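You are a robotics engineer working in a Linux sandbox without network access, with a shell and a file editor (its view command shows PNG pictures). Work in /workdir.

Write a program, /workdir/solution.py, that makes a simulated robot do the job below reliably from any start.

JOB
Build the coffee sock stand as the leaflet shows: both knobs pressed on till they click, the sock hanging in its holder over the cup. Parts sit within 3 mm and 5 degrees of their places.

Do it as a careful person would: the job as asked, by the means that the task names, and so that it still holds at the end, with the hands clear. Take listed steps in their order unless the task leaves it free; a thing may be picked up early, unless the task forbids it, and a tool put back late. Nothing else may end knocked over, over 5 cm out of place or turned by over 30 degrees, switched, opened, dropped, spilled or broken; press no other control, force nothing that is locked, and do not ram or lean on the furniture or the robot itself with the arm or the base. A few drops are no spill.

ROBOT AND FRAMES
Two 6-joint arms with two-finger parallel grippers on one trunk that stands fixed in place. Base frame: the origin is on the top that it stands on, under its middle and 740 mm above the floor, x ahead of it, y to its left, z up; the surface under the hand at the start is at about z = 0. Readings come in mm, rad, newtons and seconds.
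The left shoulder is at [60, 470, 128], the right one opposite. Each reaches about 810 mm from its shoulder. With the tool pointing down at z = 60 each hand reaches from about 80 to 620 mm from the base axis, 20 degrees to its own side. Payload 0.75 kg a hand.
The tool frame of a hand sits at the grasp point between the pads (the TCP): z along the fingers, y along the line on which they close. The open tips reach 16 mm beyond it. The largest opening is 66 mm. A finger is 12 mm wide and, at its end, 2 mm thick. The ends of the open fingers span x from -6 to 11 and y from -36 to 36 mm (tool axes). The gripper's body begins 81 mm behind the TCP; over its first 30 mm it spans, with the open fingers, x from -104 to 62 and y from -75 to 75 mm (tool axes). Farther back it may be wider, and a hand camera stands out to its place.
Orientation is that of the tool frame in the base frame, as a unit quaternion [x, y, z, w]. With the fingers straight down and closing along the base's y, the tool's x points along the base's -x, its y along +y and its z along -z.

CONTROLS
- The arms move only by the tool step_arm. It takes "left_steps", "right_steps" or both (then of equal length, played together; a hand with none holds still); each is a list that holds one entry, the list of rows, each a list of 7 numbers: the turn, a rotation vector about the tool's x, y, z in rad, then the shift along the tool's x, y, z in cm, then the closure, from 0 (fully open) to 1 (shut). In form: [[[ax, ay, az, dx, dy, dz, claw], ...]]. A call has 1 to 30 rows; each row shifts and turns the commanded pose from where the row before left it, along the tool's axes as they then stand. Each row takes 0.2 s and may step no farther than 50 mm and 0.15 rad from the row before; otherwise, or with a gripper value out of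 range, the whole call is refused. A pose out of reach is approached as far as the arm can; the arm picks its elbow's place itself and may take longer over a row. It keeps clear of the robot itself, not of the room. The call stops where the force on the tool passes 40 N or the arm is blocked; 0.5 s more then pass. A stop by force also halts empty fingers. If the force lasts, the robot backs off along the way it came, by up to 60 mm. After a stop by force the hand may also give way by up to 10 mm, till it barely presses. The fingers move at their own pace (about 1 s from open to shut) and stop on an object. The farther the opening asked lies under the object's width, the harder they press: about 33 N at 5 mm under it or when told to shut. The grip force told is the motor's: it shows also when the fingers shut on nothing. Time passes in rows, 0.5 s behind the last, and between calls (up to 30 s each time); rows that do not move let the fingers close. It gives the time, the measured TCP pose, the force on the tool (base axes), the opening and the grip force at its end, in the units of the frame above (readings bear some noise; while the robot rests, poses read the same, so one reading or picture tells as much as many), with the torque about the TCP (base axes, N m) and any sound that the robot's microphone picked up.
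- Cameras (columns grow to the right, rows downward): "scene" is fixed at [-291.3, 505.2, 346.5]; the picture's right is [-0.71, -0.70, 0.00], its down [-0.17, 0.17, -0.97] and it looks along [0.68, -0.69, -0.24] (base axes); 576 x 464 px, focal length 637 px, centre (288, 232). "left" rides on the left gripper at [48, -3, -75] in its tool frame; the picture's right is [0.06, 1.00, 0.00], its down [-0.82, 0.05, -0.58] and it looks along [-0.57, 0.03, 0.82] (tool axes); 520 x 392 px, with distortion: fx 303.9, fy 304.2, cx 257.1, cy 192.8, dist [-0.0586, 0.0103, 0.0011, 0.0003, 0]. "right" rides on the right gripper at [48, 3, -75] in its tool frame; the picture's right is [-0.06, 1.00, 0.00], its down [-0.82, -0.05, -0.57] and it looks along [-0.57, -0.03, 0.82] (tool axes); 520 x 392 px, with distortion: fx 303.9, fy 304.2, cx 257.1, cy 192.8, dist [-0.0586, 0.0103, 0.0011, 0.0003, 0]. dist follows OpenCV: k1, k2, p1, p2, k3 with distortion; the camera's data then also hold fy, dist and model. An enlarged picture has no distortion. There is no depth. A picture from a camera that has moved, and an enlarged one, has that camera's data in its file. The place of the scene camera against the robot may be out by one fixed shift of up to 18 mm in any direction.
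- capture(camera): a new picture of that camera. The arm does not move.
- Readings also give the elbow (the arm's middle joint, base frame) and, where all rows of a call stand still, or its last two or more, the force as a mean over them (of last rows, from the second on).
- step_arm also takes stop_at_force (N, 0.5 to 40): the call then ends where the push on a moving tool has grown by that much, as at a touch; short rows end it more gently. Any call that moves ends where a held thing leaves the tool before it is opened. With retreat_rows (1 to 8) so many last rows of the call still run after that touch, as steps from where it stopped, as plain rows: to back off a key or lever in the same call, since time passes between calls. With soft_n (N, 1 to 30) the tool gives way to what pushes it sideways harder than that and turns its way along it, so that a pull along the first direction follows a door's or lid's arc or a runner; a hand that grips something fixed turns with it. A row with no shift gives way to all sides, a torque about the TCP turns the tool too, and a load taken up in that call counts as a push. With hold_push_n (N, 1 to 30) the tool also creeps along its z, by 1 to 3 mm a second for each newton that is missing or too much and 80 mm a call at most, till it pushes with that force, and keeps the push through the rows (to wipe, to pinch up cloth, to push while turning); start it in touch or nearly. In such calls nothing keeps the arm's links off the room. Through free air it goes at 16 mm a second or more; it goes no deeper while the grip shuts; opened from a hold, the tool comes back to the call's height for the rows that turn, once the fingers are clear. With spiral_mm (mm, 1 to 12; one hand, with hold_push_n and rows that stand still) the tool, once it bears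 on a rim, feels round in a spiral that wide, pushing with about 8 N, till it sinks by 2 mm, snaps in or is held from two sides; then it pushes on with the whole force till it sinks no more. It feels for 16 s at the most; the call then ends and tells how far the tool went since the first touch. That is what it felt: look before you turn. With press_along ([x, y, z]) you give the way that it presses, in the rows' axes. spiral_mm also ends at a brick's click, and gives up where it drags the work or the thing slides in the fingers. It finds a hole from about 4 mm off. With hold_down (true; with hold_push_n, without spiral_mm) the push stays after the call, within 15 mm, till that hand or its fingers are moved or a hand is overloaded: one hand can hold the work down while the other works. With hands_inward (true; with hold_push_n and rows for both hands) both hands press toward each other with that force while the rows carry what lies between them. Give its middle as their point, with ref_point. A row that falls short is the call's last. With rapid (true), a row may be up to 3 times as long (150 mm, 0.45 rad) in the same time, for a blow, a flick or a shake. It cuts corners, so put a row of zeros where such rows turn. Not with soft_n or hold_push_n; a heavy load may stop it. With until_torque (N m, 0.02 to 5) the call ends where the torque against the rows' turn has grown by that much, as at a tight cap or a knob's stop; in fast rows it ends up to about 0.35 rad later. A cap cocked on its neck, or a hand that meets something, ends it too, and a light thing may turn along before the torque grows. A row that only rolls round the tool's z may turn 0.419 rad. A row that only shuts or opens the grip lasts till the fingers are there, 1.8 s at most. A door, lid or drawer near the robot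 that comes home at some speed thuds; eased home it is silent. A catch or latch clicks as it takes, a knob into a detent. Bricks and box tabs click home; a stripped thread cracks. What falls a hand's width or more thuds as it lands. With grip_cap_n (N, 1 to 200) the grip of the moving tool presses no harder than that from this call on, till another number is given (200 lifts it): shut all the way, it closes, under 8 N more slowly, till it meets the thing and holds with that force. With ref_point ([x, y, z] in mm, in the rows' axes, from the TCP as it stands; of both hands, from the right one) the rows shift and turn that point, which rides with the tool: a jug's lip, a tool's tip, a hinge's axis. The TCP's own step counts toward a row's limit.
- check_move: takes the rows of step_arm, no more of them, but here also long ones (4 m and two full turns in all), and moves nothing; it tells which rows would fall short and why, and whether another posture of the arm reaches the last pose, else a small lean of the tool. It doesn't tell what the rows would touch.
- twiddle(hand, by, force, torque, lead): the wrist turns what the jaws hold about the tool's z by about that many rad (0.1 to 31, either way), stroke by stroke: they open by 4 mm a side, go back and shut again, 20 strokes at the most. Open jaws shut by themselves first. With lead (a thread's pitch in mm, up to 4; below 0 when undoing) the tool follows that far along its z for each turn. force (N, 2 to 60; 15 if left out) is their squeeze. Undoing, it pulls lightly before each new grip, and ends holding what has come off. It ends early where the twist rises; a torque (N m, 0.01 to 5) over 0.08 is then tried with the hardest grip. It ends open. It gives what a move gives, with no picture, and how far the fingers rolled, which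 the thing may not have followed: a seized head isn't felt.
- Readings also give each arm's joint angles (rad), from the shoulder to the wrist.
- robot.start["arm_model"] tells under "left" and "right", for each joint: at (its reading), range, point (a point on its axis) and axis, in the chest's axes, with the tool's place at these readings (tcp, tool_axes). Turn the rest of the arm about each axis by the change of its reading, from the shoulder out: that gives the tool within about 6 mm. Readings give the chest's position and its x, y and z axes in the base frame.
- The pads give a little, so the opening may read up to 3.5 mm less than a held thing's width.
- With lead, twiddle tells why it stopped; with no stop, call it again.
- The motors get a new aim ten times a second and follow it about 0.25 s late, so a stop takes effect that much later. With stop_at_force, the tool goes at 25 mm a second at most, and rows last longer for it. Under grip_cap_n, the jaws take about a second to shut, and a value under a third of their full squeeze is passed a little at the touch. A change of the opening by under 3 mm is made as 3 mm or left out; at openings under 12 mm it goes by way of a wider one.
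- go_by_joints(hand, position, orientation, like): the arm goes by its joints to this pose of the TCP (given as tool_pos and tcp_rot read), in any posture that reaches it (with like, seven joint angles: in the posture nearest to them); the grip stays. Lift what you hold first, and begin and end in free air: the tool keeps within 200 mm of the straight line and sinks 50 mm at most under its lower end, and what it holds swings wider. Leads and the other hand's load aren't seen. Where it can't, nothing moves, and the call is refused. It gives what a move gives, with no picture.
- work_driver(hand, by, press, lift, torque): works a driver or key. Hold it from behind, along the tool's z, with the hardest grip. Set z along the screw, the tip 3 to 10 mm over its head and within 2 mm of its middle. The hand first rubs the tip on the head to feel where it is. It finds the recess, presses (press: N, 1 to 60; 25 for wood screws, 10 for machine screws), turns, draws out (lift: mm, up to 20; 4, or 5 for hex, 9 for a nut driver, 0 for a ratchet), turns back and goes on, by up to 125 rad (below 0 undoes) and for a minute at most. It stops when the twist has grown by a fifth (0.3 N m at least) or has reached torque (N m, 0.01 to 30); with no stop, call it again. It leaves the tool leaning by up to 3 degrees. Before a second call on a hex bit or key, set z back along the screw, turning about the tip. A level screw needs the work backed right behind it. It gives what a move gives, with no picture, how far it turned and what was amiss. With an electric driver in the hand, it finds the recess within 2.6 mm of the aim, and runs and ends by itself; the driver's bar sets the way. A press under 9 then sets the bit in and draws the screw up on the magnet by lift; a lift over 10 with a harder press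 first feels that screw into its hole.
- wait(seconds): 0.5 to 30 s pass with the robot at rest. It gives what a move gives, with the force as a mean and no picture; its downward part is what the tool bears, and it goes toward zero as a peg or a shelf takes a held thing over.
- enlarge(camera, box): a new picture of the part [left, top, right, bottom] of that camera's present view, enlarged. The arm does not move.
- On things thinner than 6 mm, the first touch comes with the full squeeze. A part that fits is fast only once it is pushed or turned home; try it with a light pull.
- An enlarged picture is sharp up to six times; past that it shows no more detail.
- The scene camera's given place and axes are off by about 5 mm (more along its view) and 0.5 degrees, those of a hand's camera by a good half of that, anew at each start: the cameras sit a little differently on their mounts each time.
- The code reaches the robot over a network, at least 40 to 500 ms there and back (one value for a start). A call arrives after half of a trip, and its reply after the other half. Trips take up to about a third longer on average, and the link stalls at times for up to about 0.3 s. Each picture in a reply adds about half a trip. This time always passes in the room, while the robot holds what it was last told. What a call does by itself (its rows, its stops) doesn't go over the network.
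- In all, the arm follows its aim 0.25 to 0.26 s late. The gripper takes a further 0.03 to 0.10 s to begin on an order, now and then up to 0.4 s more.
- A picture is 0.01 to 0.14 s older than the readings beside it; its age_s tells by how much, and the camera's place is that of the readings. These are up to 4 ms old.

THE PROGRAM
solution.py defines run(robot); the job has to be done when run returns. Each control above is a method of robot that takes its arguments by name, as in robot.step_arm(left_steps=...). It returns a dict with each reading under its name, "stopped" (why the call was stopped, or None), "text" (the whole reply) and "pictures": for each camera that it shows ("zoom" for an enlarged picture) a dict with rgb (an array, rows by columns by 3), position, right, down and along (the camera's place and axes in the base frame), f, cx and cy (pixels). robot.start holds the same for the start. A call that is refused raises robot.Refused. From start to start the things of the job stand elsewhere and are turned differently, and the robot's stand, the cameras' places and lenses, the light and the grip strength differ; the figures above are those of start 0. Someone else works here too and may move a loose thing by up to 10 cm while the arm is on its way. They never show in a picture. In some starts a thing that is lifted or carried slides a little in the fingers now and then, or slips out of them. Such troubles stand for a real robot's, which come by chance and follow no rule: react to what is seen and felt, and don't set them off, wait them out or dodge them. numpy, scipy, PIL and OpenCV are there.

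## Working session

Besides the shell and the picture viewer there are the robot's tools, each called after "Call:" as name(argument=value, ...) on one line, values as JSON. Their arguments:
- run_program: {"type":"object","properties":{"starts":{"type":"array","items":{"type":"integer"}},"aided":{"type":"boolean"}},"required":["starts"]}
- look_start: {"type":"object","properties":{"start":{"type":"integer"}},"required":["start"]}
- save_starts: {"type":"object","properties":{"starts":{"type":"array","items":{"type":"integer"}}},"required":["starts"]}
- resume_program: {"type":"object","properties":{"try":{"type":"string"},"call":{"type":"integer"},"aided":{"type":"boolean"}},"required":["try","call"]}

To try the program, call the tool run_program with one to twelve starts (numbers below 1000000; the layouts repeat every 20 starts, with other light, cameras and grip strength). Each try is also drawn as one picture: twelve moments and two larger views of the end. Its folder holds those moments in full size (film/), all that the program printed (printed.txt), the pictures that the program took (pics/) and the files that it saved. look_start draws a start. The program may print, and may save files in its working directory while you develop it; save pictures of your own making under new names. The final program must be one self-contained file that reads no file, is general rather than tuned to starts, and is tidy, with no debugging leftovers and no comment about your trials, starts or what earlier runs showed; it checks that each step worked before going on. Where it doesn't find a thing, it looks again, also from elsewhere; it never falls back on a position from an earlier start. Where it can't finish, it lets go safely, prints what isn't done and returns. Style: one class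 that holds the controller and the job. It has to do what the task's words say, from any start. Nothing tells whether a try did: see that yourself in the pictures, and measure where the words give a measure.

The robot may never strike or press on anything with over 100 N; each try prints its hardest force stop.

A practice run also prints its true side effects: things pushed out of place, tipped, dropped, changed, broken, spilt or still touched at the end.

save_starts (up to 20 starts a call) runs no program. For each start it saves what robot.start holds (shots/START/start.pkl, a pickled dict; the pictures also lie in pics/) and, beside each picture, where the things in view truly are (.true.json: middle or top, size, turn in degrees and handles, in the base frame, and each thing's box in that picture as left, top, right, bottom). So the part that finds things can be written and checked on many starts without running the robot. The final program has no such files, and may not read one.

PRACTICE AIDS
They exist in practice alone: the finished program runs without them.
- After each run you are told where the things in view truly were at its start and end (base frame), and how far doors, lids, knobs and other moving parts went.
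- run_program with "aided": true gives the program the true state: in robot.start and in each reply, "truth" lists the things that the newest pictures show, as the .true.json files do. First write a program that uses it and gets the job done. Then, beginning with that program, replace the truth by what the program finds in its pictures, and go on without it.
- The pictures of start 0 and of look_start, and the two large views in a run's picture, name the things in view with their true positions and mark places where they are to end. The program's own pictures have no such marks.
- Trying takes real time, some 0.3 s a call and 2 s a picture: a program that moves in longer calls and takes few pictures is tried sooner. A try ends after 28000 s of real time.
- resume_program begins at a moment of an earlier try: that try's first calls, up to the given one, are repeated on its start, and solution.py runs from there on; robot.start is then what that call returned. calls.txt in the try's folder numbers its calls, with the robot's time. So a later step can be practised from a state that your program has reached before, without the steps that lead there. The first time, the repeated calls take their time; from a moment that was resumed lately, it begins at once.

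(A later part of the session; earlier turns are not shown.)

```bash
cd /workdir/work; cat src/80_job.py; cat src/25_parts.py
```

```text
    # ----- the job -----

    def place(self, seat):
        """Where a part is to rest: its place on the base, shifted as the parts that guide it are."""
        base = upright(self.base.pose) @ pose(yaw=0 if abs(wrap(yaw_of(self.base.pose) - WORK_TURN)) < 90 else 180)
        goal, guides = base @ seat.pose, [each for each in seat.on if each.name == seat.on[0].name and each.seat]
        for guide in guides:
            level = UP * (seat.pose[2, 3] - guide.seat.pose[2, 3])
            goal = shifted(goal, (carry(guide.pose, level) - carry(base @ guide.seat.pose, level)) / len(guides))
        return goal

    def misfit(self, thing, seat):
        """How far a thing is beside and over its place (mm), and how far it leans and is turned (degrees)."""
        off = inverse(self.place(seat)) @ self.where(thing)
        spin = 0.0 if thing.spins == AROUND else abs(wrap(yaw_of(off), 360 / len(thing.spins)))
        return Bag(beside=np.hypot(off[0, 3], off[1, 3]), over=np.max((carry(off, seat.keys) - seat.keys)[:, 2]),
                   lean=tilt_of(off), spin=spin)

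    def sits(self, thing, seat, leniency=1.0):
        misfit, leeway = self.misfit(thing, seat), 4.5 if seat.snug else 1.8
        return max(misfit.beside / leeway, misfit.over / 2.8, misfit.lean / 4, misfit.spin / 3) < leniency

    def zone(self, thing, seat, frames):
        """The points that matter of a part in these poses and of what it is to rest on."""
        points = np.vstack([carry(frame, thing.skin) for frame in frames] + [self.outline(each) for each in seat.on])
        return points[np.linalg.norm(points[:, None] - carry(self.place(seat), seat.keys), axis=2).min(1) < seat.zone]

    def inspect(self, thing, seat, leniency=1.0):
        """Measures a part against what it rests on, with each free hand's camera; true if it sits well."""
        seen = False
        self.loosen(thing, 1, 1, 1, 2)
        for arm in self.free_arms(thing.pose[:3, 3]):
            self.park(self.other(arm))
            zone = self.zone(thing, seat, [thing.pose])
            if self.take_view(arm, zone, [thing, *seat.on], seat.distance, seat.dip + 10, self.bearing(arm, seat)):
                picture = self.picture(arm, around(zone, 10))
                seen |= [self.follow(arm, each, [picture]) for each in (*seat.on, thing)][-1]
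        return seen and self.sits(thing, seat, leniency)

    def bearing(self, arm, seat):
        """From how far aside this hand is to look at a place: along the handle, if the part has one."""
        place = self.place(seat)
        return wrap(yaw_of(place) - heading(place[:3, 3] - arm.shoulder), 180) if seat.pose[0, 1] else 0.0

    def line_up(self, arm, seat, goal, zone):
        """Brings the load just over its place, with the other hand looking on from two sides."""
        thing, eye, zoom = arm.load, self.other(arm), around(zone, 10)
        view, bearing = (eye, zone, [thing, *seat.on], seat.distance, seat.dip), self.bearing(eye, seat)
        self.take_view(*view, -20 * np.sign(bearing), keep_off=35)
        seen = any([self.watch(hand, seat.on, zoom) for hand in (eye, arm)])
        if not seen or not all(each is self.base or self.sits(each, each.seat, 2.5) for each in seat.on):
            self.stand_in_doubt = True
            raise RuntimeError(f"the place for the {thing.name} is not as it should be")
        self.glide(arm, goal(thing.entry + HOVER), 8)
        for hand in (arm, eye):
            self.watch(hand, [*seat.on, thing], zoom)
        if self.take_view(*view, bearing, keep_off=35, anew=True):
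            self.watch(eye, [*seat.on, thing], zoom)
        self.feed(arm, goal(thing.entry), carry(thing.pose, seat.keys), -6, 6)

    def insert(self, arm, seat, goal, zone):
        """Lowers the load into its place, first just past the rim; true if it is seen to have gone in.
        Where the other hand loses sight of it, its own hand has to see it all the more clearly."""
        thing, eye, zoom = arm.load, self.other(arm), around(zone, 10)
        self.line_up(arm, seat, goal, zone)
        wariness = 0.14 if self.watch(eye, [thing], zoom) else 0.0

        def seen_below(height):
            self.loosen(thing, 0.3, 1.0, 0.3, 0.3)
            seen = self.watch(eye, [thing], zoom) or self.watch(arm, [thing], zoom, wariness)
            return seen and self.misfit(thing, seat).over < height

        self.feed(arm, goal(thing.entry), carry(thing.pose, seat.keys), min(thing.entry - 0.5, 8), seat.push)
        if not seen_below(max(thing.entry - 3.5, 4)) or self.misfit(thing, seat).beside > 5.5:
            return False
        to_go = self.misfit(thing, seat).over - seat.loose
        if to_go < 4:
            return True
        if to_go > 8:
            self.glide(arm, goal(seat.loose + 1), 4)
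        self.sink(arm, self.misfit(thing, seat).over - seat.loose + 1.5, 5)
        return seen_below(seat.loose + 6)

    def lift_off(self, arm, seat, goal):
        """Raises a load that has landed on a rim. It is straightened first, for cocked it would
        take the part beneath it along."""
        thing = arm.load
        self.relax(arm)
        for _ in range(3):
            misfit = self.misfit(thing, seat)
            if misfit.lean < 3 or misfit.beside > 8:
                break
            self.glide(arm, goal(misfit.over + 3), 4)
            self.look(arm, thing)
        self.glide(arm, shifted(self.tool(arm), (thing.entry + 25 - self.misfit(thing, seat).over) * UP), 8)

    def seat_load(self, arm, seat, spin):
        """Puts the load into its place and lets it go; if it lands on a rim, lifts it and aims anew."""
        thing, eye = arm.load, self.other(arm)

        def over(height):
            return shifted(self.place(seat) @ pose(yaw=spin), height * UP)

        def goal(height):
            return over(height) @ inverse(thing.pose)

        self.travel(arm, goal(seat.rise))
        for _ in range(6):
            if not self.check_hold(arm):
                return self.put_back(arm)
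            zone = self.zone(thing, seat, [over(0), over(thing.entry + HOVER)])
            if self.insert(arm, seat, goal, zone):
                break
            self.lift_off(arm, seat, goal)
        else:
            raise RuntimeError(f"the {thing.name} does not go into its place")
        self.let_go(arm, over(seat.loose))
        self.loosen(thing, 0.5, 2, 1, 1)
        self.watch(eye, seat.on, around(zone, 10))
        if self.watch(eye, [thing], around(zone, 10)) and seat.snug and not seat.loose and self.sits(thing, seat):
            thing.seat = seat

    def awaits_press(self, thing, seat):
        misfit = self.misfit(thing, seat)
        return seat.loose and misfit.beside < 4 and misfit.over < thing.entry - 2 and misfit.lean < 12

    def pick_up(self, thing, seat):
        """Takes a part with a grasp that brings it to its place, or else sets it down better turned."""
        goals = [self.place(seat) @ pose(yaw=spin) for spin in thing.spins]
        plan = self.plan(thing, thing.pose, goals, seat.rise)
        first = self.stop_over(thing, goals, seat.rise) if plan.cost > 7 else Bag(total=np.inf)
        if first.total + 2 < plan.cost:
            self.take(first.arm, thing, first.hold)
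            self.set_down(first.arm, first.goal)
        elif plan.cost < np.inf:
            self.take(plan.arm, thing, plan.hold)
        else:
            raise RuntimeError(f"no way to take the {thing.name} to its place")

    def bring(self, arm, seat):
        """Takes the load to its place, or puts it back if it no longer sits in the hand so that it gets there."""
        thing = arm.load
        tools = {spin: self.place(seat) @ pose(yaw=spin) @ inverse(thing.pose) for spin in thing.spins}
        cost, spin = min((min(effort(arm, tool, seat.rise), 99) + min(self.risk(arm, thing, tool, seat.rise), 15), spin)
                         for spin, tool in tools.items())
        if cost < 99:
            self.seat_load(arm, seat, spin)
        else:
            self.put_back(arm)

    def install(self, thing, seat):
        """One try at bringing a part to its place, from wherever it is."""
        for arm in self.arms:
            if arm.load and arm.load is not thing:
                self.put_back(arm)
        if not thing.arm:
            self.locate(thing)
            if self.misfit(thing, seat).beside < 8 and self.inspect(thing, seat) and not seat.loose:
                thing.seat = seat
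            elif not self.awaits_press(thing, seat):
                self.heard = ""
                self.pick_up(thing, seat)
        if thing.arm:
            self.bring(thing.arm, seat)
        if self.awaits_press(thing, seat):
            self.press_home(thing, seat)
        for arm in self.arms:
            self.park(arm)

    def board_gap(self, frame):
        """How far the base would be from the boards if it stood there."""
        points = carry(frame, self.base.skin) * [1, 1, 0] + UP * BOARD_TOP / 2
        return min(distances(board.shape, board.pose, points).min() for board in self.boards)

    def set_base(self, base, seat):
        """One try at sliding the base between the boards, to where both hands reach all round it."""
        if base.arm:
            self.lower(base.arm, pose(self.where(base)[:3, 3] * [1, 1, 0], yaw=yaw_of(self.where(base))))
        self.locate(base)
        start = pose(base.pose[:3, 3] * [1, 1, 0], yaw=yaw_of(base.pose))
        yaw = yaw_of(start) + wrap(WORK_TURN - yaw_of(start), 180)
        goal = max((pose((WORK_AHEAD, y, 0), yaw=yaw) for y in range(-160, 161, 5)), key=self.board_gap)
        if np.abs(carry(start, base.skin) - carry(goal, base.skin)).max() < 18:
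            base.seat = seat
            return
        vias = [start[:3, 3], *(goal[:3, 3] + (x, y, 0) for x in (0, -40, 40, 80, 120) for y in range(-30, 31, 10))]
        routes = [[start, pose(via, start[:3, :3]), pose(via, goal[:3, :3]), goal] for via in vias]

        def cost(route):
            frames = [frame for a, b in zip(route, route[1:]) for frame in line(a, b, 20.0)]
            return sum(0.5 + max(0.0, 12 - self.board_gap(frame)) ** 2 / 20 for frame in frames)

        route = min(routes, key=cost)
        plan = self.plan(base, base.pose, [goal], base.lift)
        if plan.cost == np.inf:
            raise RuntimeError("no way to move the base")
        self.take(plan.arm, base, plan.hold)
        for last, stop in zip(route, route[1:]):
            if not np.allclose(last, stop):
                self.glide(plan.arm, shifted(stop, base.lift * UP) @ plan.hold, 12)
                self.loosen(base, 2, 2, 2, 6)
                self.check_hold(plan.arm)
        self.lower(plan.arm, goal)

    def check_stand(self):
        """Finds the base anew, and sees whether the parts on it are still in their places."""
        parts = [thing for thing, _ in self.steps[1:] if thing.seat]
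        before = self.place(self.steps[0][1])
        self.loosen(self.base, 3, 0.5, 0.3, 2)
        self.locate(self.base)
        move = self.place(self.steps[0][1]) @ inverse(before)
        for thing in parts:
            self.suppose(thing, move @ thing.pose, slack=3, height=1, lean=1, spin=3)
        covered = {id(each) for thing in parts for each in thing.seat.on}
        for thing in parts:
            if id(thing) not in covered and not thing.seat.loose and not self.inspect(thing, thing.seat, 1.65):
                thing.seat = None
        if not parts:
            self.base.seat = None
        self.stand_in_doubt = False

    def leaflet(self):
        """The leaflet's steps: each part with its place on the base and what it rests on."""
        def seat(place, on, rise, zone, keys=((0, 0, 0),), yaw=0.0, **special):
            usual = dict(push=8.0, snug=True, loose=0.0, distance=220.0, dip=35.0)
            return Bag(pose=pose(place, yaw=yaw), on=on, rise=rise, zone=zone, keys=np.array(keys, float),
                       **{**usual, **special})

        top, ends = BASE_TOP + POST_SHOULDER, (SPAN, -SPAN)
        return [(self.base, seat((0, 0, 0), [], 0, 0)),
                *((post, seat((x, 0, BASE_TOP), [self.base], 43, 70, [(0, 0, -TENON)]))
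                  for post, x in zip(self.posts, ends)),
                (self.cup, seat((0, 0, BASE_TOP), [self.base], 31, 85, yaw=HANDLE_TURN, push=4.5, snug=False, dip=50)),
                (self.holder, seat((0, 0, top), self.posts, 50, 52, [(x, 0, 0) for x in ends], distance=250, dip=38)),
                *((knob, seat((x, 0, top + HOLDER_THICK), [post, self.holder], 38, 52, loose=2.0, distance=190, dip=24))
                  for knob, post, x in zip(self.knobs, self.posts, ends)),
                (self.sock, seat((0, 0, top + HOLDER_THICK), [self.holder], 122, 105, yaw=HANDLE_TURN,
                                 push=4.0, snug=False, distance=250))]

    def attempt(self, step, *details):
        """Runs a step; true if it went without a mishap. After one, the arms are brought to order."""
        try:
            step(*details)
            return True
        except (RuntimeError, self.robot.Refused) as trouble:
            print(f"Mishap: {trouble}")
            if step != self.recover:
                self.attempt(self.recover)
            return False

    def build(self):
        """Works through the leaflet, always at the first step that is not done, and checks the whole at the end."""
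        for arm in self.arms:
            self.attempt(self.stand_back, arm)
        if not any(self.attempt(self.survey) for _ in range(3)):
            return
        self.steps = self.leaflet()
        while left := [(thing, seat) for thing, seat in self.steps if not thing.seat]:
            thing, seat = left[0]
            thing.tries += 1
            if thing.tries > 14:
                return
            if self.stand_in_doubt:
                self.attempt(self.check_stand)
            else:
                self.attempt(self.set_base if thing is self.base else self.install, thing, seat)
            if all(thing.seat for thing, _ in self.steps):
                self.attempt(self.check_stand)

    def finish(self):
        """Puts down whatever is still held, brings the hands clear, and tells how the job stands."""
        for arm in self.arms:
            for _ in range(2):
                if arm.load:
                    self.attempt(self.put_back, arm)
            for step in (self.lower, self.let_go):
                if arm.load:
                    self.attempt(step, arm, arm.load.home)
        for arm in self.arms:
            self.attempt(self.park, arm)
        undone = [thing.name for thing in self.things if not thing.carries and not thing.seat]
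        print("Not done: " + ", ".join(undone) + " not in place." if undone else "The stand is built.")


def run(robot):
    builder = StandBuilder(robot)
    builder.build()
    builder.finish()
# The kit. Each part's origin is in the middle of the face that it rests on when built in.
SPAN = 75.0             # from the middle of the base or the holder to a hole
BASE_TOP = 30.0
POST_SHOULDER = 175.0
PIN = 25.0
TENON = 18.0
HOLDER_THICK = 12.0
KNOB_CROWN = 26.0
BOARD_TOP = 10.0
HANDLE_TURN = -65.0     # how the leaflet turns both handles from the line of the posts


def band(radius, low, high, paint):
    return [(radius, low - 0.01, paint), (radius + 0.2, low, paint), (radius + 0.2, high, paint),
            (radius, high + 0.01, ORANGE)]


POST = [lathe([(0, -TENON, ORANGE), (5.4, -TENON, ORANGE), (6.9, 1.7 - TENON, ORANGE), (6.9, 0, ORANGE)]),
        lathe([(0, 0, ORANGE), (13, 0, ORANGE), *band(13, 7, 14.1, BLUE), (13, 19.3, ORANGE), (9.7, 27.6, ORANGE),
               (12.5, 51, ORANGE), *band(12.5, 84.4, 91.6, YELLOW), (12.5, 124, ORANGE), (9.7, 147.4, ORANGE),
               (13, 155.8, ORANGE), *band(13, 161.3, 168.4, BLUE), (13, 175, ORANGE), (0, 175, ORANGE)]),
        lathe([(5.8, 175, ORANGE), (5.8, 197, ORANGE), (4, 200, ORANGE), (0, 200, ORANGE)])]
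BASE = [block((-99.5, -59.4, 1.5), (99.5, 59.4, BASE_TOP), (BROWN, SIDE, BROWN), [(-SPAN, 0, 7.1), (SPAN, 0, 7.1)]),
        lathe([(38.15, 30, YELLOW), (38.15, 35.4, YELLOW), (37.5, 36.1, YELLOW), (31.6, 36.1, YELLOW),
               (30.4, 34.9, YELLOW), (30.4, 30, YELLOW)]),
        *(lathe([(7.1, 30, DARK), (7.1, 10, DARK), (0, 10, DARK)], pose((x, 0, 0))) for x in (-SPAN, SPAN))]
HOLDER = [lathe([(34.1, 0.2, ORANGE), (48.6, 0.2, ORANGE), (48.6, 11.3, ORANGE), (48.1, 11.8, ORANGE),
                 (35.6, 11.8, ORANGE), (34.1, 10.3, ORANGE), (34.1, 0.2, ORANGE)]),
          block((44, -16.4, 0.2), (93.5, 16.4, 11.8), ORANGE, [(SPAN, 0, 7)]),
          block((-93.5, -16.4, 0.2), (-44, 16.4, 11.8), ORANGE, [(-SPAN, 0, 7)]),
          *(lathe([(7, 11.8, NONE), (7, 0.2, NONE)], pose((x, 0, 0))) for x in (-SPAN, SPAN))]
KNOB = [lathe([(0, 0, RED), (13, 0, RED), (13, 15, RED), (12, 22.1, RED), (8.2, 25.5, RED), (0, 27.3, RED)])]
EAR = [(28, 0, 49.9), (41, 0, 48.1), (51, 0, 45.3), (57.5, 0, 38.2), (59, 0, 30.6),
       (57.5, 0, 23), (51, 0, 16), (41, 0, 13.1), (28, 0, 11.4)]
CUP = [lathe([(0, 0, ENAMEL), (26, 0, ENAMEL), (29, 3, ENAMEL), (29, 57.2, ENAMEL), (28.2, 58, ENAMEL),
              (26.5, 58, ENAMEL), (26, 57.4, LINING), (26, 3, LINING), (0, 3, LINING)]),
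       *(rod(a, b, 5.1, ENAMEL) for a, b in zip(EAR, EAR[1:]))]
SOCK = [lathe([(0, -97, CLOTH), (4.6, -97, CLOTH), (11.2, -89.5, CLOTH), (24.9, -53.6, CLOTH), (28.9, 0.7, LINING),
               (28.4, 0.7, LINING), (22.9, -53.6, LINING), (0, -90, LINING)]),
        lathe([(28.9, 0.7, CLOTH), (39.3, 0.7, CLOTH), (39.7, 1.1, CLOTH), (39.7, 2.8, CLOTH), (38.3, 4.2, CLOTH),
               (31.2, 4.2, CLOTH), (28.9, 0.8, LINING), (28.9, 0.7, LINING)]),
        lathe([(0, 0, ORANGE), (5.9, 0, ORANGE), (6.9, 1, ORANGE), (7, 48.7, ORANGE), (6, 49.7, ORANGE), (0, 49.7, ORANGE)],
              pose((55.4, 0, 10.7), turn([0, np.pi / 2, 0])))]
SOCK_MOUTH = [lathe([(0, 1, NONE), (39.7, 1, CLOTH), (39.7, 3, CLOTH), (27, 3, SHADOW), (0, 3, SHADOW)])]

# What the parts come on, and the room.
SOCKET_PLACES = [(-55, 60, 30), (20, 60, 30)]
RAILS_PLACE, CAN_PLACE = (0, -55, 20), (-45, 60, 110)
SOCKETS = [lathe([(13.8, -20, TAN), (13.8, 0, TAN), (0, 0, TAN)], pose(place)) for place in SOCKET_PLACES]
RAILS = [block(np.add(RAILS_PLACE, (x - 7, -32, -10)), np.add(RAILS_PLACE, (x + 7, 32, 0)), TAN) for x in (-58, 58)]
CAN = [lathe([(37.5, -100, STEEL), (37.5, 0, STEEL), (35, 0, STEEL), (35, -100, STEEL)], pose(CAN_PLACE))]
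POST_BOARD = [block((-100, -100, 0), (100, 100, BOARD_TOP), BOARD)]
SOCK_BOARD = [block((-110, -110, 0), (110, 110, BOARD_TOP), BOARD)]
TABLE = [block((-500, -900, -50), (1000, 900, 0), NONE)]
UNSEEN = [block((-500, -900, -50), (1000, 900, 50), NONE), block((160, -380, 0), (1000, 380, 235), NONE)]
MAST = [rod((0, 0, 0), (0, 0, 900), 50, NONE)]
ARM_FOOT = [rod((0, 0, 0), (0, 0, 108), 97, NONE), rod((0, 0, 0), (0, 0, 400), 60, NONE)]
LEAFLET = [block((0, -500, 0), (250, 500, 280), NONE, taper=((120, -500), (250, 500)))]

# The gripper, in tool axes.
OPEN_WIDTH = 66.0
PALM = [block((-20, -75, -112), (20, 75, -81), GREY), block((-34, -75, -114), (34, 75, -100), GREY),
        block((-36, -18, -150), (20, 18, -114), GREY), block((20, -12, -95), (63, 12, -73), GREY),
        block((-107, -22, -150), (-36, 22, -103), GREY)]


def fingers(width):
    def span(side, inner, outer):
        return sorted([side * (width / 2 + inner), side * (width / 2 + outer)])

    tips, roots = [], []
    for side in (-1, 1):
        (a, b), (c, d) = span(side, 7, 29), span(side, -0.5, 1)
        tips.append(block((-26.9, a, -50), (22.1, b, 16), GREY, taper=((-1.3, c), (8.7, d))))
        roots.append(block((-28, a, -81), (28, b, -50), GREY, edges=False))
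    return tips + roots


def grasp(point, axes, bite, cost=0.0):
    """A hold with the finger tips reaching bite mm past this point of a part."""
    return Bag(pose=pose(point, axes) @ pose((-2.5, 0, bite - 16)), cost=cost)


def rest(height, mark, yaws, tipped=0, play=0.8, lean=0.5, sketch=None, twins=(0,)):
    """A way to rest on a floor, give or take play mm and lean degrees; mark is a point that shows
    the thing's own paint, sketch a part of it that is the same all round, and twins are the turns
    that only a close look tells apart."""
    return Bag(pose=pose(height * UP, turn([0, np.radians(tipped), 0])), mark=mark, yaws=yaws,
               play=play, lean=lean, sketch=sketch, twins=twins)


AROUND = range(0, 360, 15)
HALF_ROUND = range(0, 180, 12)

# paint: the one to search for; proof: the share of its edges that a picture has to bear out;
# width: the opening on the part; opening: the one to go for it; near: how far short of its hold
# the finger tips are still clear of it; lift: how far it has to rise to come free; entry: how far
# over its place it has to be lined up; spins: the turns after which it looks the same.
KINDS = {
    "post board": Bag(shape=POST_BOARD, paint=BOARD, proof=0.45, rests=[rest(0, (0, 0, 10), range(0, 90, 10))],
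                      fittings=SOCKETS, places=SOCKET_PLACES),
    "sock board": Bag(shape=SOCK_BOARD, paint=BOARD, proof=0.45, rests=[rest(0, (0, 0, 10), range(0, 90, 10))],
                      fittings=RAILS + CAN, places=[RAILS_PLACE, CAN_PLACE]),
    "base": Bag(shape=BASE, paint=YELLOW, proof=0.45, rests=[rest(0, (34, 0, 36), HALF_ROUND)],
                width=7.5, opening=28.0, near=14.0, lift=5.0, entry=0.0, spins=(0, 180),
                grasps=[grasp(34.3 * direction(a) + 33 * UP, tool_axes(a + side, 90), 2.5)
                        for a in AROUND for side in (-90, 90)]),
    "post": Bag(shape=POST, paint=YELLOW, proof=0.5,
                rests=[rest(20, (0, 0, 88), [0], lean=1),
                       rest(18, (0, 0, 88), range(0, 180, 6), tipped=90, play=10, lean=8, twins=(0, 180))],
                width=26.0, opening=50.0, near=22.0, lift=43.0, entry=TENON, spins=AROUND,
                grasps=[grasp(165 * UP, tool_axes(a, dip), 9, abs(dip - 55) / 30)
                        for a in AROUND for dip in (70, 55, 40, 25)]),
    "cup": Bag(shape=CUP, paint=ENAMEL, proof=0.5, handle=CUP[1:], rests=[rest(0, (0, 0, 45), [0], sketch=CUP[:1])],
               width=4.8, opening=16.0, near=26.0, lift=35.0, entry=6.0, spins=(0,),
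               grasps=[grasp(27.5 * direction(a) + 56 * UP, tool_axes(a + side, dip), 11, 1.0 * (dip < 50))
                       for a in range(30, 331, 10) for side in (-90, 90) for dip in (48, 55, 70, 90)]),
    "holder": Bag(shape=HOLDER, paint=ORANGE, proof=0.54,
                  rests=[rest(7, (55, 0, 12), HALF_ROUND, play=4), rest(9, (55, 0, 12), [], play=7, lean=6)],
                  width=14.5, opening=34.0, near=22.0, lift=30.0, entry=PIN, spins=(0, 180),
                  grasps=[grasp(41.4 * direction(a + half) + 6 * UP, tool_axes(a + side, dip), bite, (7 - bite) / 2)
                          for a in (38, 55, 72, 90, 108, 125, 142) for half in (0, 180) for side in (-90, 90)
                          for dip in (105, 90, 75, 60, 45) for bite in (7, 2)]),
    "knob": Bag(shape=KNOB, paint=RED, proof=0.58,
                rests=[rest(0, (0, 0, 18), [0]), rest(13, (0, 0, 13), [0, 90], tipped=90, twins=range(0, 360, 30))],
                width=26.0, opening=44.0, near=25.0, lift=30.0, entry=PIN - HOLDER_THICK, spins=AROUND,
                grasps=[grasp(11 * UP, tool_axes(a, dip), 4, abs(dip - 60) / 40)
                        for a in AROUND for dip in (90, 75, 60, 45, 30)]),
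    "sock": Bag(shape=SOCK, paint=CLOTH, proof=0.47, handle=SOCK[2:],
                rests=[rest(100, (0, 0, 3), [0], play=2, lean=2, sketch=SOCK_MOUTH)],
                width=12.5, opening=36.0, near=22.0, lift=125.0, entry=2.0, spins=(0,),
                grasps=[grasp((69, 0, 11.2), turn([np.radians(roll), 0, 0]) @ tool_axes(a, dip), 9, abs(roll) / 60)
                        for a in (0, 180) for dip in (50, 65, 80, 95, 110) for roll in range(-45, 46, 15)]),
}
```

```bash
cd /workdir/work; cat src/30_vision.py; cat harness.py; cat mk.sh x_all.py
```

```text
# ---------------------------------------------------------------------------
# Pictures
# ---------------------------------------------------------------------------

# Each paint's redness, blueness, range of brightness, and the spreads of the first two.
TINTS = np.zeros((19, 6))
TINTS[:] = (0.0, 0.0, 0.0, 6.0, 1.0, 1.0)
TINTS[ORANGE] = (0.68, -0.88, 3.7, 4.9, 0.10, 0.26)
TINTS[BLUE] = (-0.30, 0.40, 3.6, 5.0, 0.17, 0.16)
TINTS[YELLOW] = (0.31, -1.22, 3.9, 5.3, 0.10, 0.22)
TINTS[BROWN] = (0.68, -0.74, 3.5, 4.6, 0.10, 0.20)
TINTS[SIDE] = (0.82, -0.62, 3.5, 4.7, 0.16, 0.20)
TINTS[DARK] = (0.45, -0.30, 2.4, 3.3, 0.35, 0.28)
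TINTS[RED] = (0.94, -0.52, 3.7, 4.9, 0.13, 0.17)
TINTS[CLOTH] = (0.15, -0.21, 4.5, 5.5, 0.07, 0.08)
TINTS[ENAMEL] = (-0.15, 0.36, 3.7, 5.0, 0.13, 0.15)
TINTS[LINING] = (0.16, -0.15, 2.4, 5.3, 0.10, 0.10)
TINTS[STEEL] = (0.11, -0.12, 3.3, 4.9, 0.10, 0.10)
TINTS[BOARD] = (0.05, -0.17, 4.1, 5.2, 0.07, 0.07)
TINTS[BLACK] = (0.14, -0.11, 2.8, 4.15, 0.08, 0.07)
TINTS[GREY] = (0.12, -0.10, 2.6, 4.7, 0.08, 0.07)
TINTS[SHADOW] = (0.16, -0.15, 2.4, 3.9, 0.15, 0.15)
TINTS[TAN] = (0.45, -0.58, 3.8, 4.8, 0.10, 0.14)
TINTS[SHEEN] = (0.40, -0.27, 4.4, 4.9, 0.09, 0.07)
TINTS[GLARE] = (0.16, -0.12, 5.0, 5.6, 0.09, 0.07)


def camera_pose(picture):
    left, _, right = np.linalg.svd(np.column_stack([picture[k] for k in ("right", "down", "along")]))
    return pose(picture["position"], left @ right)


def camera_view(picture, frame):
    """The geometry of a picture taken from this pose."""
    return Bag(frame=frame, eye=frame[:3, 3], size=np.array(np.shape(picture["rgb"])[1::-1]),
               focal=np.array([picture["f"], picture.get("fy", picture["f"])], float),
               centre=np.array([picture["cx"], picture["cy"]], float) - 0.5,
               lens=np.array(picture.get("dist", np.zeros(5)), float))


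def make_view(picture, frame):
    rgb = cv2.GaussianBlur(np.asarray(picture["rgb"], np.float32), (0, 0), 0.6)
    return Bag(**vars(camera_view(picture, frame)), rgb=rgb, maps={})


def project(view, points):
    """Pixel of each point; what is behind the camera or far to its side lands outside."""
    local = (np.asarray(points, float) - view.eye) @ view.frame[:3, :3]
    depth = np.maximum(local[..., 2], 1e-3)
    x, y = np.clip(local[..., 0] / depth, -2, 2), np.clip(local[..., 1] / depth, -2, 2)
    k1, k2, p1, p2, k3 = view.lens
    rr = x * x + y * y
    swell = 1 + rr * (k1 + rr * (k2 + rr * k3))
    bent = np.stack([x * swell + 2 * p1 * x * y + p2 * (rr + 2 * x * x),
                     y * swell + 2 * p2 * x * y + p1 * (rr + 2 * y * y)], -1)
    return bent * view.focal + view.centre


def rays_at(view, pixels):
    flat = (np.reshape(pixels, (-1, 1, 2)) - view.centre) / view.focal
    flat = cv2.undistortPoints(flat, np.eye(3), view.lens)[:, 0]
    return unit(np.column_stack([flat, np.ones(len(flat))]) @ view.frame[:3, :3].T)


def inside(view, pixels, margin=0):
    return np.all((pixels >= margin) & (pixels <= view.size - 1 - margin), -1)


def sample(image, pixels):
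    pixels = np.asarray(pixels, np.float32)
    return cv2.remap(image, pixels[..., 0], pixels[..., 1], cv2.INTER_LINEAR,
                     borderMode=cv2.BORDER_REPLICATE)


def tint(rgb):
    """Redness against green, blueness against green, and brightness, all logarithmic."""
    log = np.log(rgb + 12.0)
    return np.stack([log[..., 0] - log[..., 1], log[..., 2] - log[..., 1], log.mean(-1)], -1)


def unlikeness(tints, paint):
    """How many spreads each tint lies from a paint; brightness counts only outside its range."""
    red, blue, dim, bright, red_spread, blue_spread = np.moveaxis(TINTS[paint], -1, 0)
    light = (tints[..., 2] - np.clip(tints[..., 2], dim, bright)) / 0.15
    return np.sqrt(((tints[..., 0] - red) / red_spread) ** 2
                   + ((tints[..., 1] - blue) / blue_spread) ** 2 + light ** 2)


def glossy_unlikeness(tints, paint):
    """The same, but varnished wood may also mirror the lamp."""
    lit = np.minimum(unlikeness(tints, SHEEN), unlikeness(tints, GLARE)) + 1
    return np.minimum(unlikeness(tints, paint), np.where(np.isin(paint, (ORANGE, BROWN)), lit, np.inf))


def likeness(tints, paint):
    return 1 / (1 + (unlikeness(tints, paint) / 2) ** 4)


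def paint_map(view, paint):
    if paint not in view.maps:
        view.maps[paint] = cv2.GaussianBlur(likeness(tint(view.rgb), paint).astype(np.float32), (0, 0), 1)
    return view.maps[paint]


def visible_edges(view, shape, frame, others, spacing, margin=4):
    """The edge points of a shape that this view shows, with the paints on their two sides."""
    distance = np.linalg.norm(frame[:3, 3] - view.eye)
    points, tangents = shape_edges(shape, frame, view.eye, max(spacing * distance / view.focal[0], 1.0))
    pixels = project(view, points)
    keep = inside(view, pixels, margin)
    points, tangents, pixels = points[keep], tangents[keep], pixels[keep]
    reach = np.linalg.norm(points - view.eye, axis=1)
    across = unit(np.cross(tangents, points - view.eye))
    step = across * np.clip(1.2 * reach / view.focal[0], 0.45, 0.9)[:, None]
    sides = np.vstack([points - step, points + step])
    rays = unit(sides - view.eye)
    depth, paint = cast([(shape, frame)], view.eye, rays)
    depth, paint = depth.reshape(2, -1) - reach, paint.reshape(2, -1)
    along = unit(project(view, points + 0.1 * tangents) - pixels)
    normal = along[:, ::-1] * [1, -1]
    normal *= np.sign(np.sum(normal * (project(view, points + step) - pixels), 1))[:, None]
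    keep = (depth.max(0) > -3) & (np.abs(depth.min(0) + 5) < 10) & (paint[0] != paint[1])
    keep[keep] = cast(others, view.eye, unit(points[keep] - view.eye))[0] > reach[keep] - 2.5
    return Bag(points=points[keep], pixels=pixels[keep], normal=normal[keep], paint=paint[:, keep])


def match_edges(view, edges, reach):
    """For each edge point: how far along its normal the picture shows that edge, how well,
    and whether the black robot hides the place."""
    offsets = np.arange(-reach - 3, reach + 4, dtype=float)
    line = edges.pixels[:, None] + offsets[None, :, None] * edges.normal[:, None]
    sideways = edges.normal[:, None, ::-1] * [1, -1]
    colour = sum(sample(view.rgb, line + s * sideways) for s in (-1.2, 0, 1.2)) / 3
    tints = tint(colour)
    sides = (tints[:, :-6] + tints[:, 1:-5]) / 2, (tints[:, 5:-1] + tints[:, 6:]) / 2
    fitting, leaning, black = 1.0, 0.0, [likeness(side, BLACK) for side in sides]
    for paint, own, other, dark in zip(edges.paint, sides, sides[::-1], black):
        known = (paint != NONE)[:, None]
        off = glossy_unlikeness(own, paint[:, None])
        fitting = fitting * np.where(known, 1 / (1 + (off / 3) ** 4), 1 - 0.5 * dark)
        leaning = leaning + known * (glossy_unlikeness(other, paint[:, None]) - off)
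    fitting = 0.1 + 0.9 * fitting * np.clip(0.3 + 0.7 * leaning, 0, 1)
    change = (tints[:, 2:] - tints[:, :-2]) * [1, 1, 0.5]
    slope = np.linalg.norm(change, axis=-1)
    mid, low, high = slope[:, 2:-2], slope[:, 1:-3], slope[:, 3:-1]
    score = fitting * mid / (mid + 0.15) * (mid >= low) * (mid >= high) * inside(view, line[:, 3:-3], 2)
    best = (score * np.exp(-0.5 * (offsets[3:-3] / reach) ** 2)).argmax(1)
    rows = np.arange(len(best))
    near = colour[rows[:, None], best[:, None] + np.arange(7)]
    level = near[:, 1:-1].mean(1) + 12
    way = (near[:, 5] - near[:, 1]) / level
    way = (way - 0.7 * way.mean(1, keepdims=True)) / level
    steep = np.einsum("nsc,nc->ns", near[:, 2:] - near[:, :-2], way)
    peak = 1 + steep[:, 1:4].argmax(1)
    low, mid, high = (steep[rows, peak + k] for k in (-1, 0, 1))
    fine = peak - 2 + np.clip(0.5 * (high - low) / np.maximum(2 * mid - low - high, 1e-9), -0.5, 0.5)
    hidden = np.minimum(black[0][:, reach], black[1][:, reach]) > 0.5
    return offsets[3 + best] + fine, score[rows, best], hidden


def slide_shape(view, shape, frame, others, reach):
    """Slides a shape's outline over the picture, up to reach mm, to where its paints fit best."""
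    per_mm = view.focal[0] / np.linalg.norm(frame[:3, 3] - view.eye)
    edges = visible_edges(view, shape, frame, others, 6.0, -reach * per_mm / 2)
    if len(edges.points) < 8:
        return 0.0, frame
    stride = max(1.5, reach * per_mm / 20)
    steps = stride * np.arange(-int(reach * per_mm / stride), int(reach * per_mm / stride) + 1)
    shifts = np.stack(np.meshgrid(steps, steps), -1).reshape(-1, 2)
    total = np.zeros(len(shifts))
    gap = max(2.0, stride) * edges.normal
    for paint in np.setdiff1d(edges.paint, [NONE]):
        for side, sign in ((0, -1), (1, 1)):
            mine = edges.paint[side] == paint
            if mine.any():
                own, other = (sample(paint_map(view, paint), (edges.pixels + s * gap)[mine, None] + shifts)
                              for s in (sign, -sign))
                total += np.maximum(own - other, -0.2).sum(0)
    best = total.argmax()
    middle = edges.pixels.mean(0)
    rays = rays_at(view, [middle, middle + shifts[best]])
    return total[best] / (np.sum(edges.paint != NONE) + 10), turned(frame, turn_between(*rays), view.eye)


def exposure(view, shape, frame, others):
    """The share of a shape's edges that lies in this view and is not hidden."""
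    shown, whole = (len(visible_edges(view, shape, frame, bodies, 4.0, margin).points)
                    for bodies, margin in ((others, 4), ((), -1000)))
    return shown / max(whole, 1)


def on_level(view, rays, height):
    return view.eye + rays * (height - view.eye[2]) / np.minimum(rays[..., 2:], -1e-3)


def resting(rest, mark, yaw):
    """The pose of a thing that rests so, with its mark at this point."""
    frame = pose(yaw=yaw) @ rest.pose
    return shifted(frame, mark - carry(frame, rest.mark))


def search_shape(view, thing, rest, others, middle, radius):
    """Tries a thing, resting so, wherever the picture shows its paint about the middle.
    Gives the score and pose of each try."""
    height, tries = carry(rest.pose, rest.mark)[2] + BOARD_TOP / 2, []
    patches = np.argwhere(paint_map(view, thing.paint) > 0.35)[:, ::-1]
    spots = on_level(view, rays_at(view, patches), height) if len(patches) else np.zeros((0, 3))
    spots = spots[np.linalg.norm((spots - middle)[:, :2], axis=1) < radius]
    for tile in 45 * np.unique(np.round(spots[:, :2] / 45), axis=0):
        for yaw in rest.yaws:
            frame = resting(rest, (*tile, height), yaw)
            score, slid = slide_shape(view, rest.sketch or thing.shape, frame, others, 30)
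            spot = on_level(view, carry(slid, rest.mark) - view.eye, height)
            tries.append(Bag(score=score, pose=shifted(frame, spot - (*tile, height)), rest=rest))
    return tries


def turn_to_handle(view, thing, frame, others):
    """Fits a thing's round body, and turns it to where the picture shows its handle."""
    body = [part for part in thing.shape if not any(part is each for each in thing.handle)]
    fitted = fit_shape([view], body, frame, others, 8, 3, 1).pose

    def score(yaw):
        edges = visible_edges(view, thing.handle, fitted @ pose(yaw=yaw), [*others, (body, fitted)], 3.0)
        return match_edges(view, edges, 4)[1].sum() / (len(edges.points) + 10) if len(edges.points) else 0.0

    return frame @ pose(yaw=max(range(0, 360, 3), key=score))


def likeliest_rest(view, shape, found, rests, others):
    """The pose and rest that are borne out best among those that look much like the one found."""
    mark, yaw, fits = carry(found.pose, found.rest.mark), yaw_of(found.pose @ inverse(found.rest.pose)), []
    for rest in rests:
        for spin in rest.twins:
            fit = fit_shape([view], shape, resting(rest, mark, yaw + spin), others, 6, rest.lean + 2, 10)
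            fits.append((fit.support, fit.pose, rest))
    return max(fits, key=lambda each: each[0])[1:]


def edge_slopes(view, points, normal, pivot):
    """How far each edge point moves along its normal for a turn about the pivot and a shift."""
    pixels = project(view, points)
    by_shift = np.column_stack([np.sum((project(view, points + 0.01 * axis) - pixels) * normal, 1)
                                for axis in np.eye(3)]) / 0.01
    return np.hstack([np.cross(points - pivot, by_shift), by_shift])


def fit_shape(views, shape, guess, others=(), slack=10.0, lean=6.0, spin=10.0):
    """Moves a shape from the guess till its edges lie on those in the views.

    slack (mm), lean and spin (degrees) say how far off the guess may be. A seventh unknown
    lets the outline be a little fatter or thinner than the model's."""
    frame, fat, search = guess, 0.0, slack
    prior = np.array([*np.radians([lean, lean, spin]), slack, slack, slack, 0.2]) ** -2.0
    for _ in range(12):
        found, finest = [], True
        for view in views:
            edges = visible_edges(view, shape, frame, others, 4.0)
            if len(edges.points):
                per_mm = view.focal[0] / np.linalg.norm(edges.points - view.eye, axis=1)
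                edges.view, edges.grain = view, np.maximum(1.0, 0.45 * per_mm)
                edges.outward = per_mm * np.diff((edges.paint == NONE).astype(float), axis=0)[0]
                edges.slopes = np.column_stack([edge_slopes(view, edges.points, edges.normal, frame[:3, 3]),
                                                edges.outward]) / edges.grain[:, None]
                least = 3 * np.median(edges.grain)
                edges.reach = int(np.clip(search * np.median(per_mm), least, 60))
                finest &= edges.reach <= least
                offset, edges.score, edges.hidden = match_edges(view, edges, edges.reach)
                edges.seen = edges.pixels + offset[:, None] * edges.normal
                found.append(edges)
        if not found:
            return Bag(pose=guess, support=0.0, count=0, telling=0, found=found)
        start = frame
        for width in (1.0, 0.6, 0.35, 0.25, 0.25):
            for e in found:
                pixels = project(e.view, carry(frame @ inverse(start), e.points))
                e.miss = (np.sum((e.seen - pixels) * e.normal, 1) - fat * e.outward) / e.grain
                e.weight = e.score / (1 + (e.miss / np.maximum(width * e.reach / e.grain, 1.0)) ** 2) ** 2
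            slopes, miss, weight = (np.concatenate([vars(e)[key] for e in found]) for key in ("slopes", "miss", "weight"))
            drift = np.array([*turn_vector(frame @ inverse(guess)), *(frame[:3, 3] - guess[:3, 3]), fat])
            normal_matrix = slopes.T @ (slopes * weight[:, None]) + np.diag(prior)
            move = np.linalg.solve(normal_matrix, slopes.T @ (weight * miss) - drift * prior)
            frame, fat = shifted(turned(frame, move[:3], frame[:3, 3]), move[3:6]), fat + move[6]
        moved = max(np.abs(carry(frame @ inverse(start), e.points) - e.points).max() for e in found)
        if finest and moved < 0.1:
            break
        search = min(search, max(0.55 * search, moved))
    good = (np.abs(miss) < 1.2) & (np.concatenate([e.score for e in found]) > 0.15)
    shown = good | ~np.concatenate([e.hidden for e in found])
    telling = np.abs(slopes[:, :3] @ frame[:3, 2]) > 12 * np.linalg.norm(slopes[:, 3:6], axis=1)
    support = good.sum() / max(1, shown.sum())
    if spin > 10:
        support = min(support, 1.25 * (np.sum(good & telling) + 4) / (np.sum(shown & telling) + 5))
    return Bag(pose=frame, support=support, count=int(good.sum()), telling=np.sum(good & telling),
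               cover=np.linalg.inv(normal_matrix)[:6, :6], found=found, good=good, fat=fat)



# ======================= development harness =======================
import sys, pickle, time, traceback, json
np.set_printoptions(precision=1,suppress=True,linewidth=220)
LOG=open('log.txt','w',buffering=1)
def P(*a): print(*a,file=LOG)
def truth_poses(things):
    out={}
    for t in things or []:
        if 'size' not in t: continue
        c=np.array(t['centre'],float); n=t['name']; y=t['yaw']
        if n=='sock stand base': out['base']=pose(c-[0,0,18],yaw=y)
        if n=='turned post': out.setdefault('posts',[]).append(pose(c-[0,0,91],yaw=y))
        if n=='post knob': out.setdefault('knobs',[]).append(pose(c-[0,0,13.8],yaw=y))
        if n=='sock holder': out['holder']=pose(c-[0,0,6],yaw=y)
        if n=='little enamel cup': out['cup']=pose(c-[0,0,29]-18.5*direction(y),yaw=y)
        if n=='coffee sock': out['sock']=pose(c+[0,0,39]-33.5*direction(y),yaw=y)
        if n=='post board': out['pboard']=pose(c*[1,1,0],yaw=y)
        if n=='sock board': out['sboard']=pose(c*[1,1,0],yaw=y)
    return out
def fmt(T): return '(%.1f %.1f %.1f) y%.1f t%.1f'%(*T[:3,3],yaw_of(T),tilt_of(T))
class Spy:
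    def __init__(s,robot): s.r=robot; s.start=robot.start; s.n=0; s.all=[]; s.truth=robot.start.get('truth')
    def __getattr__(s,name):
        if name=='Refused': return s.r.Refused
        def call(**kw):
            r=getattr(s.r,name)(**kw); s.n+=1
            if r.get('truth'): s.truth=r['truth']; s.all.append((s.n,r['truth']))
            return r
        return call
class Dev(StandBuilder):
    keep=True
    def __init__(s,robot): s.kept=[]; s.sent=[]; super().__init__(Spy(robot))
    def measure(s,arm,thing,pictures,*a,**k):
        t=time.time(); before=s.where(thing); d=s.doubt(arm,thing); ok=super().measure(arm,thing,pictures,*a,**k); f=s.fit
        tr=[ (x['centre'],x['yaw'],x['tilt']) for x in s.robot.truth or [] if thing.name.split()[0] in x['name'] and 'size' in x and 'board' not in x['name'] and np.linalg.norm(np.array(x['centre'][:2])-s.where(thing)[:2,3])<45 and (thing.name.split()[0]!='post' or 'knob' not in x['name']) and (thing.name!='sock' or 'coffee' in x['name'])]
        off=getattr(f,'off',np.zeros(6))
        P('#%d %s %s %s s%.2f n%d sl%.0f su%.0f'%(s.robot.n,arm.name[0].upper(),thing.name,'ok' if ok else 'FAIL',f.support,f.count,d.slack,getattr(f,'surprise',-1)),np.degrees(off[:3]),off[3:],'->',fmt(s.where(thing)),*['T(%d %d %d %d %d)'%(*c,y,tl) for c,y,tl in tr])
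        ims=[]
        for v in f.views:
            im=np.ascontiguousarray(v.rgb[:,:,::-1].clip(0,255).astype('uint8')); i=0
            for e in getattr(f,'found',[]):
                n=len(e.pixels)
                if e.view is v:
                    for p,g in zip(e.pixels,f.good[i:i+n]): cv2.circle(im,tuple((p*16).astype(int)),10,(0,255,0) if g else (255,0,255),-1,cv2.LINE_AA,4)
                i+=n
            ims.append(im)
        cv2.imwrite('m%03d_%s_%s.jpg'%(s.robot.n,arm.name[0],thing.name.replace(' ','')),np.hstack(ims))
        if s.keep: s.kept.append(dict(read={a.name:a.read for a in s.arms},n=s.robot.n,arm=arm.name,name=thing.name,pics=pictures,cam=f.views[0].frame,before=before,fit=f.pose,after=s.where(thing),ok=ok,support=f.support,tool={a.name:s.tool(a) for a in s.arms},width={a.name:a.width for a in s.arms},held=bool(thing.arm)))
        return ok
    def update(s,slopes,miss,noise):
        su=miss@np.linalg.solve(slopes@s.cover@slopes.T+noise,miss)
        if len(miss)==6: s.fit.surprise,s.fit.off=su,miss
        else: P('LAY su%.0f'%su,np.degrees(miss[:2]),'%.1f'%miss[2])
        return super().update(slopes,miss,noise)
    def send(s,arm,aims,**o):
        try: super().send(arm,aims,**o)
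        finally:
            r=s.reply; s.sent.append((arm.name,arm.aim.copy(),arm.read.copy(),arm.force.copy(),r[arm.name+'_wrist_torque'],chain(arm,arm.read)))
            if not getattr(s,'told',0) and 'click' in r['text']: s.told=1; P(r['text'])
            extra=[(k,v) for k,v in r.items() if not k.startswith(('left','right','chest','time','truth','pictures','text','stopped'))]
            P('  #%d t%.0f %s %d %s'%(s.robot.n,r['time_s'],arm.name[0],len(aims),'<'.join([f.name for f in traceback.extract_stack()[::-1] if f.name not in('send','steer')][:1])),s.tool(arm)[:3,3],'lag',((arm.aim-arm.read)*1000).round().astype(int),'F',arm.force.round().astype(int),'w',arm.width,extra or '',o or '','STOP '+str(r['stopped']) if r['stopped'] else '')
    def spot(s,arm,thing,picture,*a):
        t=time.time(); s.views=getattr(s,'views',[])
        if not any(v['pic'] is picture for v in s.views):
            s.views.append(dict(pic=picture,arm=arm.name,n=s.robot.n,cam=s.tool(arm)@arm.mount,tool={a.name:s.tool(a) for a in s.arms},width={a.name:a.width for a in s.arms})); cv2.imwrite('v%03d.png'%s.robot.n,picture['rgb'][:,:,::-1])
        thing.score=0; super().spot(arm,thing,picture,*a); P('SPOT',thing.name,thing.found,'score %.2f %.1fs'%(thing.score,time.time()-t))
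    def misfit(s,thing,seat):
        m=super().misfit(thing,seat); off=carry(s.where(thing),seat.keys)-carry(s.place(seat),seat.keys)
        P('MISFIT',thing.name,{k:round(float(v),1) for k,v in vars(m).items()},off.ravel()); return m
    def plan(s,thing,*a,**k):
        t=time.time(); p=super().plan(thing,*a,**k)
        if traceback.extract_stack()[-2].name=='stop_over': return p
        if p.cost<np.inf:
            d=lambda T:'az %.0f dip %.0f'%(heading(T[:3,2]),np.degrees(np.arcsin(np.clip(-T[2,2],-1,1))))
            P('PLAN',thing.name,p.arm.name,'cost %.1f'%p.cost,d(a[0]@p.hold),arm_angles(p.arm,a[0]@p.hold),d(p.goal@p.hold),arm_angles(p.arm,p.goal@p.hold),'%.1fs'%(time.time()-t))
        else: P('PLAN',thing.name,'none','%.1fs'%(time.time()-t))
        return p
    def attempt(s,step,*a):
        n=sum(bool(t.seat) for t in s.things)
        if step.__name__=='recover':
            try: step()
            except (RuntimeError,s.robot.Refused) as e: P('TROUBLE in recover',e)
            return
        if step.__name__ not in('park','stand_back'): s.save('%d'%s.robot.n,n)
        def wrapped(*a):
            try: step(*a)
            except (RuntimeError,s.robot.Refused):
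                P('TROUBLE',traceback.format_exc().strip().split('\n')[-1].replace('RuntimeError: ','').replace('; the commanded pose is now the measured one',''),'>'.join([f.name for f in traceback.extract_tb(sys.exc_info()[2])][1:])); raise
        return super().attempt(wrapped,*a)
    def save(s,tag,n):
        d={k:v for k,v in vars(s).items() if k not in('robot','kept','sent','fit','reply','views')}
        pickle.dump(d,open('state_%s.pkl'%tag,'wb')); P('=== SAVED',n,'call',s.robot.n)
    def state(s):
        for a in s.arms: P(a.name,'offset',np.degrees(a.offset),'wob',np.degrees(a.wobble),'sh',a.shoulder,'mount',a.mount[:3,3])
        for t in s.things: P('   ',t.name,fmt(s.where(t)))
    def finish(s):
        super().finish(); s.state()
        pickle.dump(s.robot.all,open('truth.pkl','wb')); P('DONE' if s.steps and all(t.seat for t,_ in s.steps) else 'NOT DONE')
        pickle.dump(s.sent,open('sent.pkl','wb')); pickle.dump(getattr(s,'views',[]),open('views.pkl','wb'))
        if s.keep: pickle.dump(s.kept,open('kept.pkl','wb'))
cd /workdir/work; cat src/*.py harness.py "$@" > ../solution.py; python -c "compile(open('/workdir/solution.py').read(),'s','exec')"
def run(robot):
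    s=Dev(robot)
    try: s.build()
    except Exception: P(traceback.format_exc()); print(traceback.format_exc()[-150:])
    s.finish()
```

```bash
cd /workdir/work; ls ../runs | tail -8; ls ../runs/036 | head -30; cat ev.py; for r in 031 032 033 034 035 036; do grep -h "board \(ok\|FAIL\)" ../runs/$r/*/log.txt ../runs/$r/*/*/log.txt 2>/dev/null | awk '{print $3,$5,$6,$7}'; done | sort | uniq -c | sort -k4 | awk '{printf "%s %s %s %s | ", $2,$3,$4,$5} END{print ""}'
```

```text
036_start152
036_start153
036_start154
036_start155
036_start156
036_start157
036_start158
036_start159
"""python ev.py RUN : end errors from the last truths (aided runs) + retries"""
import sys,glob,pickle,re,numpy as np
def d(a): a=np.radians(a); return np.array([np.cos(a),np.sin(a)])
def errors(last):
    b=last['sock stand base'][0]; y=(b['yaw']+90)%180-90; c=np.array(b['centre'][:2]); out=''
    ps=[np.array(t['centre'][:2]) for t in last['turned post']]
    if all(abs(np.linalg.norm(p-c)-75)<3 for p in ps): c=(c+sum(ps))/3
    for nm in ('turned post','post knob'):
        out+=' %s '%nm[-4:]+','.join('%.1f'%min(np.linalg.norm(t['centre'][:2]-c-s*75*d(y)) for s in (1,-1)) for t in last[nm])+' z'+','.join('%d'%t['centre'][2] for t in last[nm])
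    for nm,off,turn,per in (('sock holder',0,0,180),('little enamel cup',18.5,-65,360),('coffee sock',33.5,-65,360)):
        t=last[nm][0]; out+=' %s %.1f/%+.0f z%d'%(nm.split()[-1][:4],np.linalg.norm(t['centre'][:2]-off*d(t['yaw'])-c),(t['yaw']-y-turn+per/2)%per-per/2,t['centre'][2])
    return out
if __name__=='__main__':
  for run in sorted(glob.glob('/workdir/runs/%s*'%sys.argv[1])):
    log=open(run+'/log.txt').read(); last={}
    for n,tr in pickle.load(open(run+'/truth.pkl','rb')):
        names={t['name'] for t in tr}
        for nm in names:
            l=[t for t in tr if t['name']==nm and 'centre' in t]
            if len(l)>=len(last.get(nm,[])) : last[nm]=l
    out=errors(last) if last else ''
    marks=[(int(a),int(b)) for a,b in re.findall(r'SAVED (\d+) call (\d+)',log)]; end=int(re.findall(r'#(\d+) ',log)[-1])
    per={}
    for (a,b),(_,e) in zip(marks,marks[1:]+[(0,end)]): per.setdefault(a,[]).append(e-b)
    print(run[-3:],'DONE' if '\nDONE' in log else 'NOT ',out,*(['|',' '.join('%s:%s'%('b p1 p2 cup h k1 k2 s end'.split()[k],'+'.join(map(str,v))) for k,v in per.items())] if len(sys.argv)<3 else []))
ls: cannot access '../runs/036': No such file or directory
```

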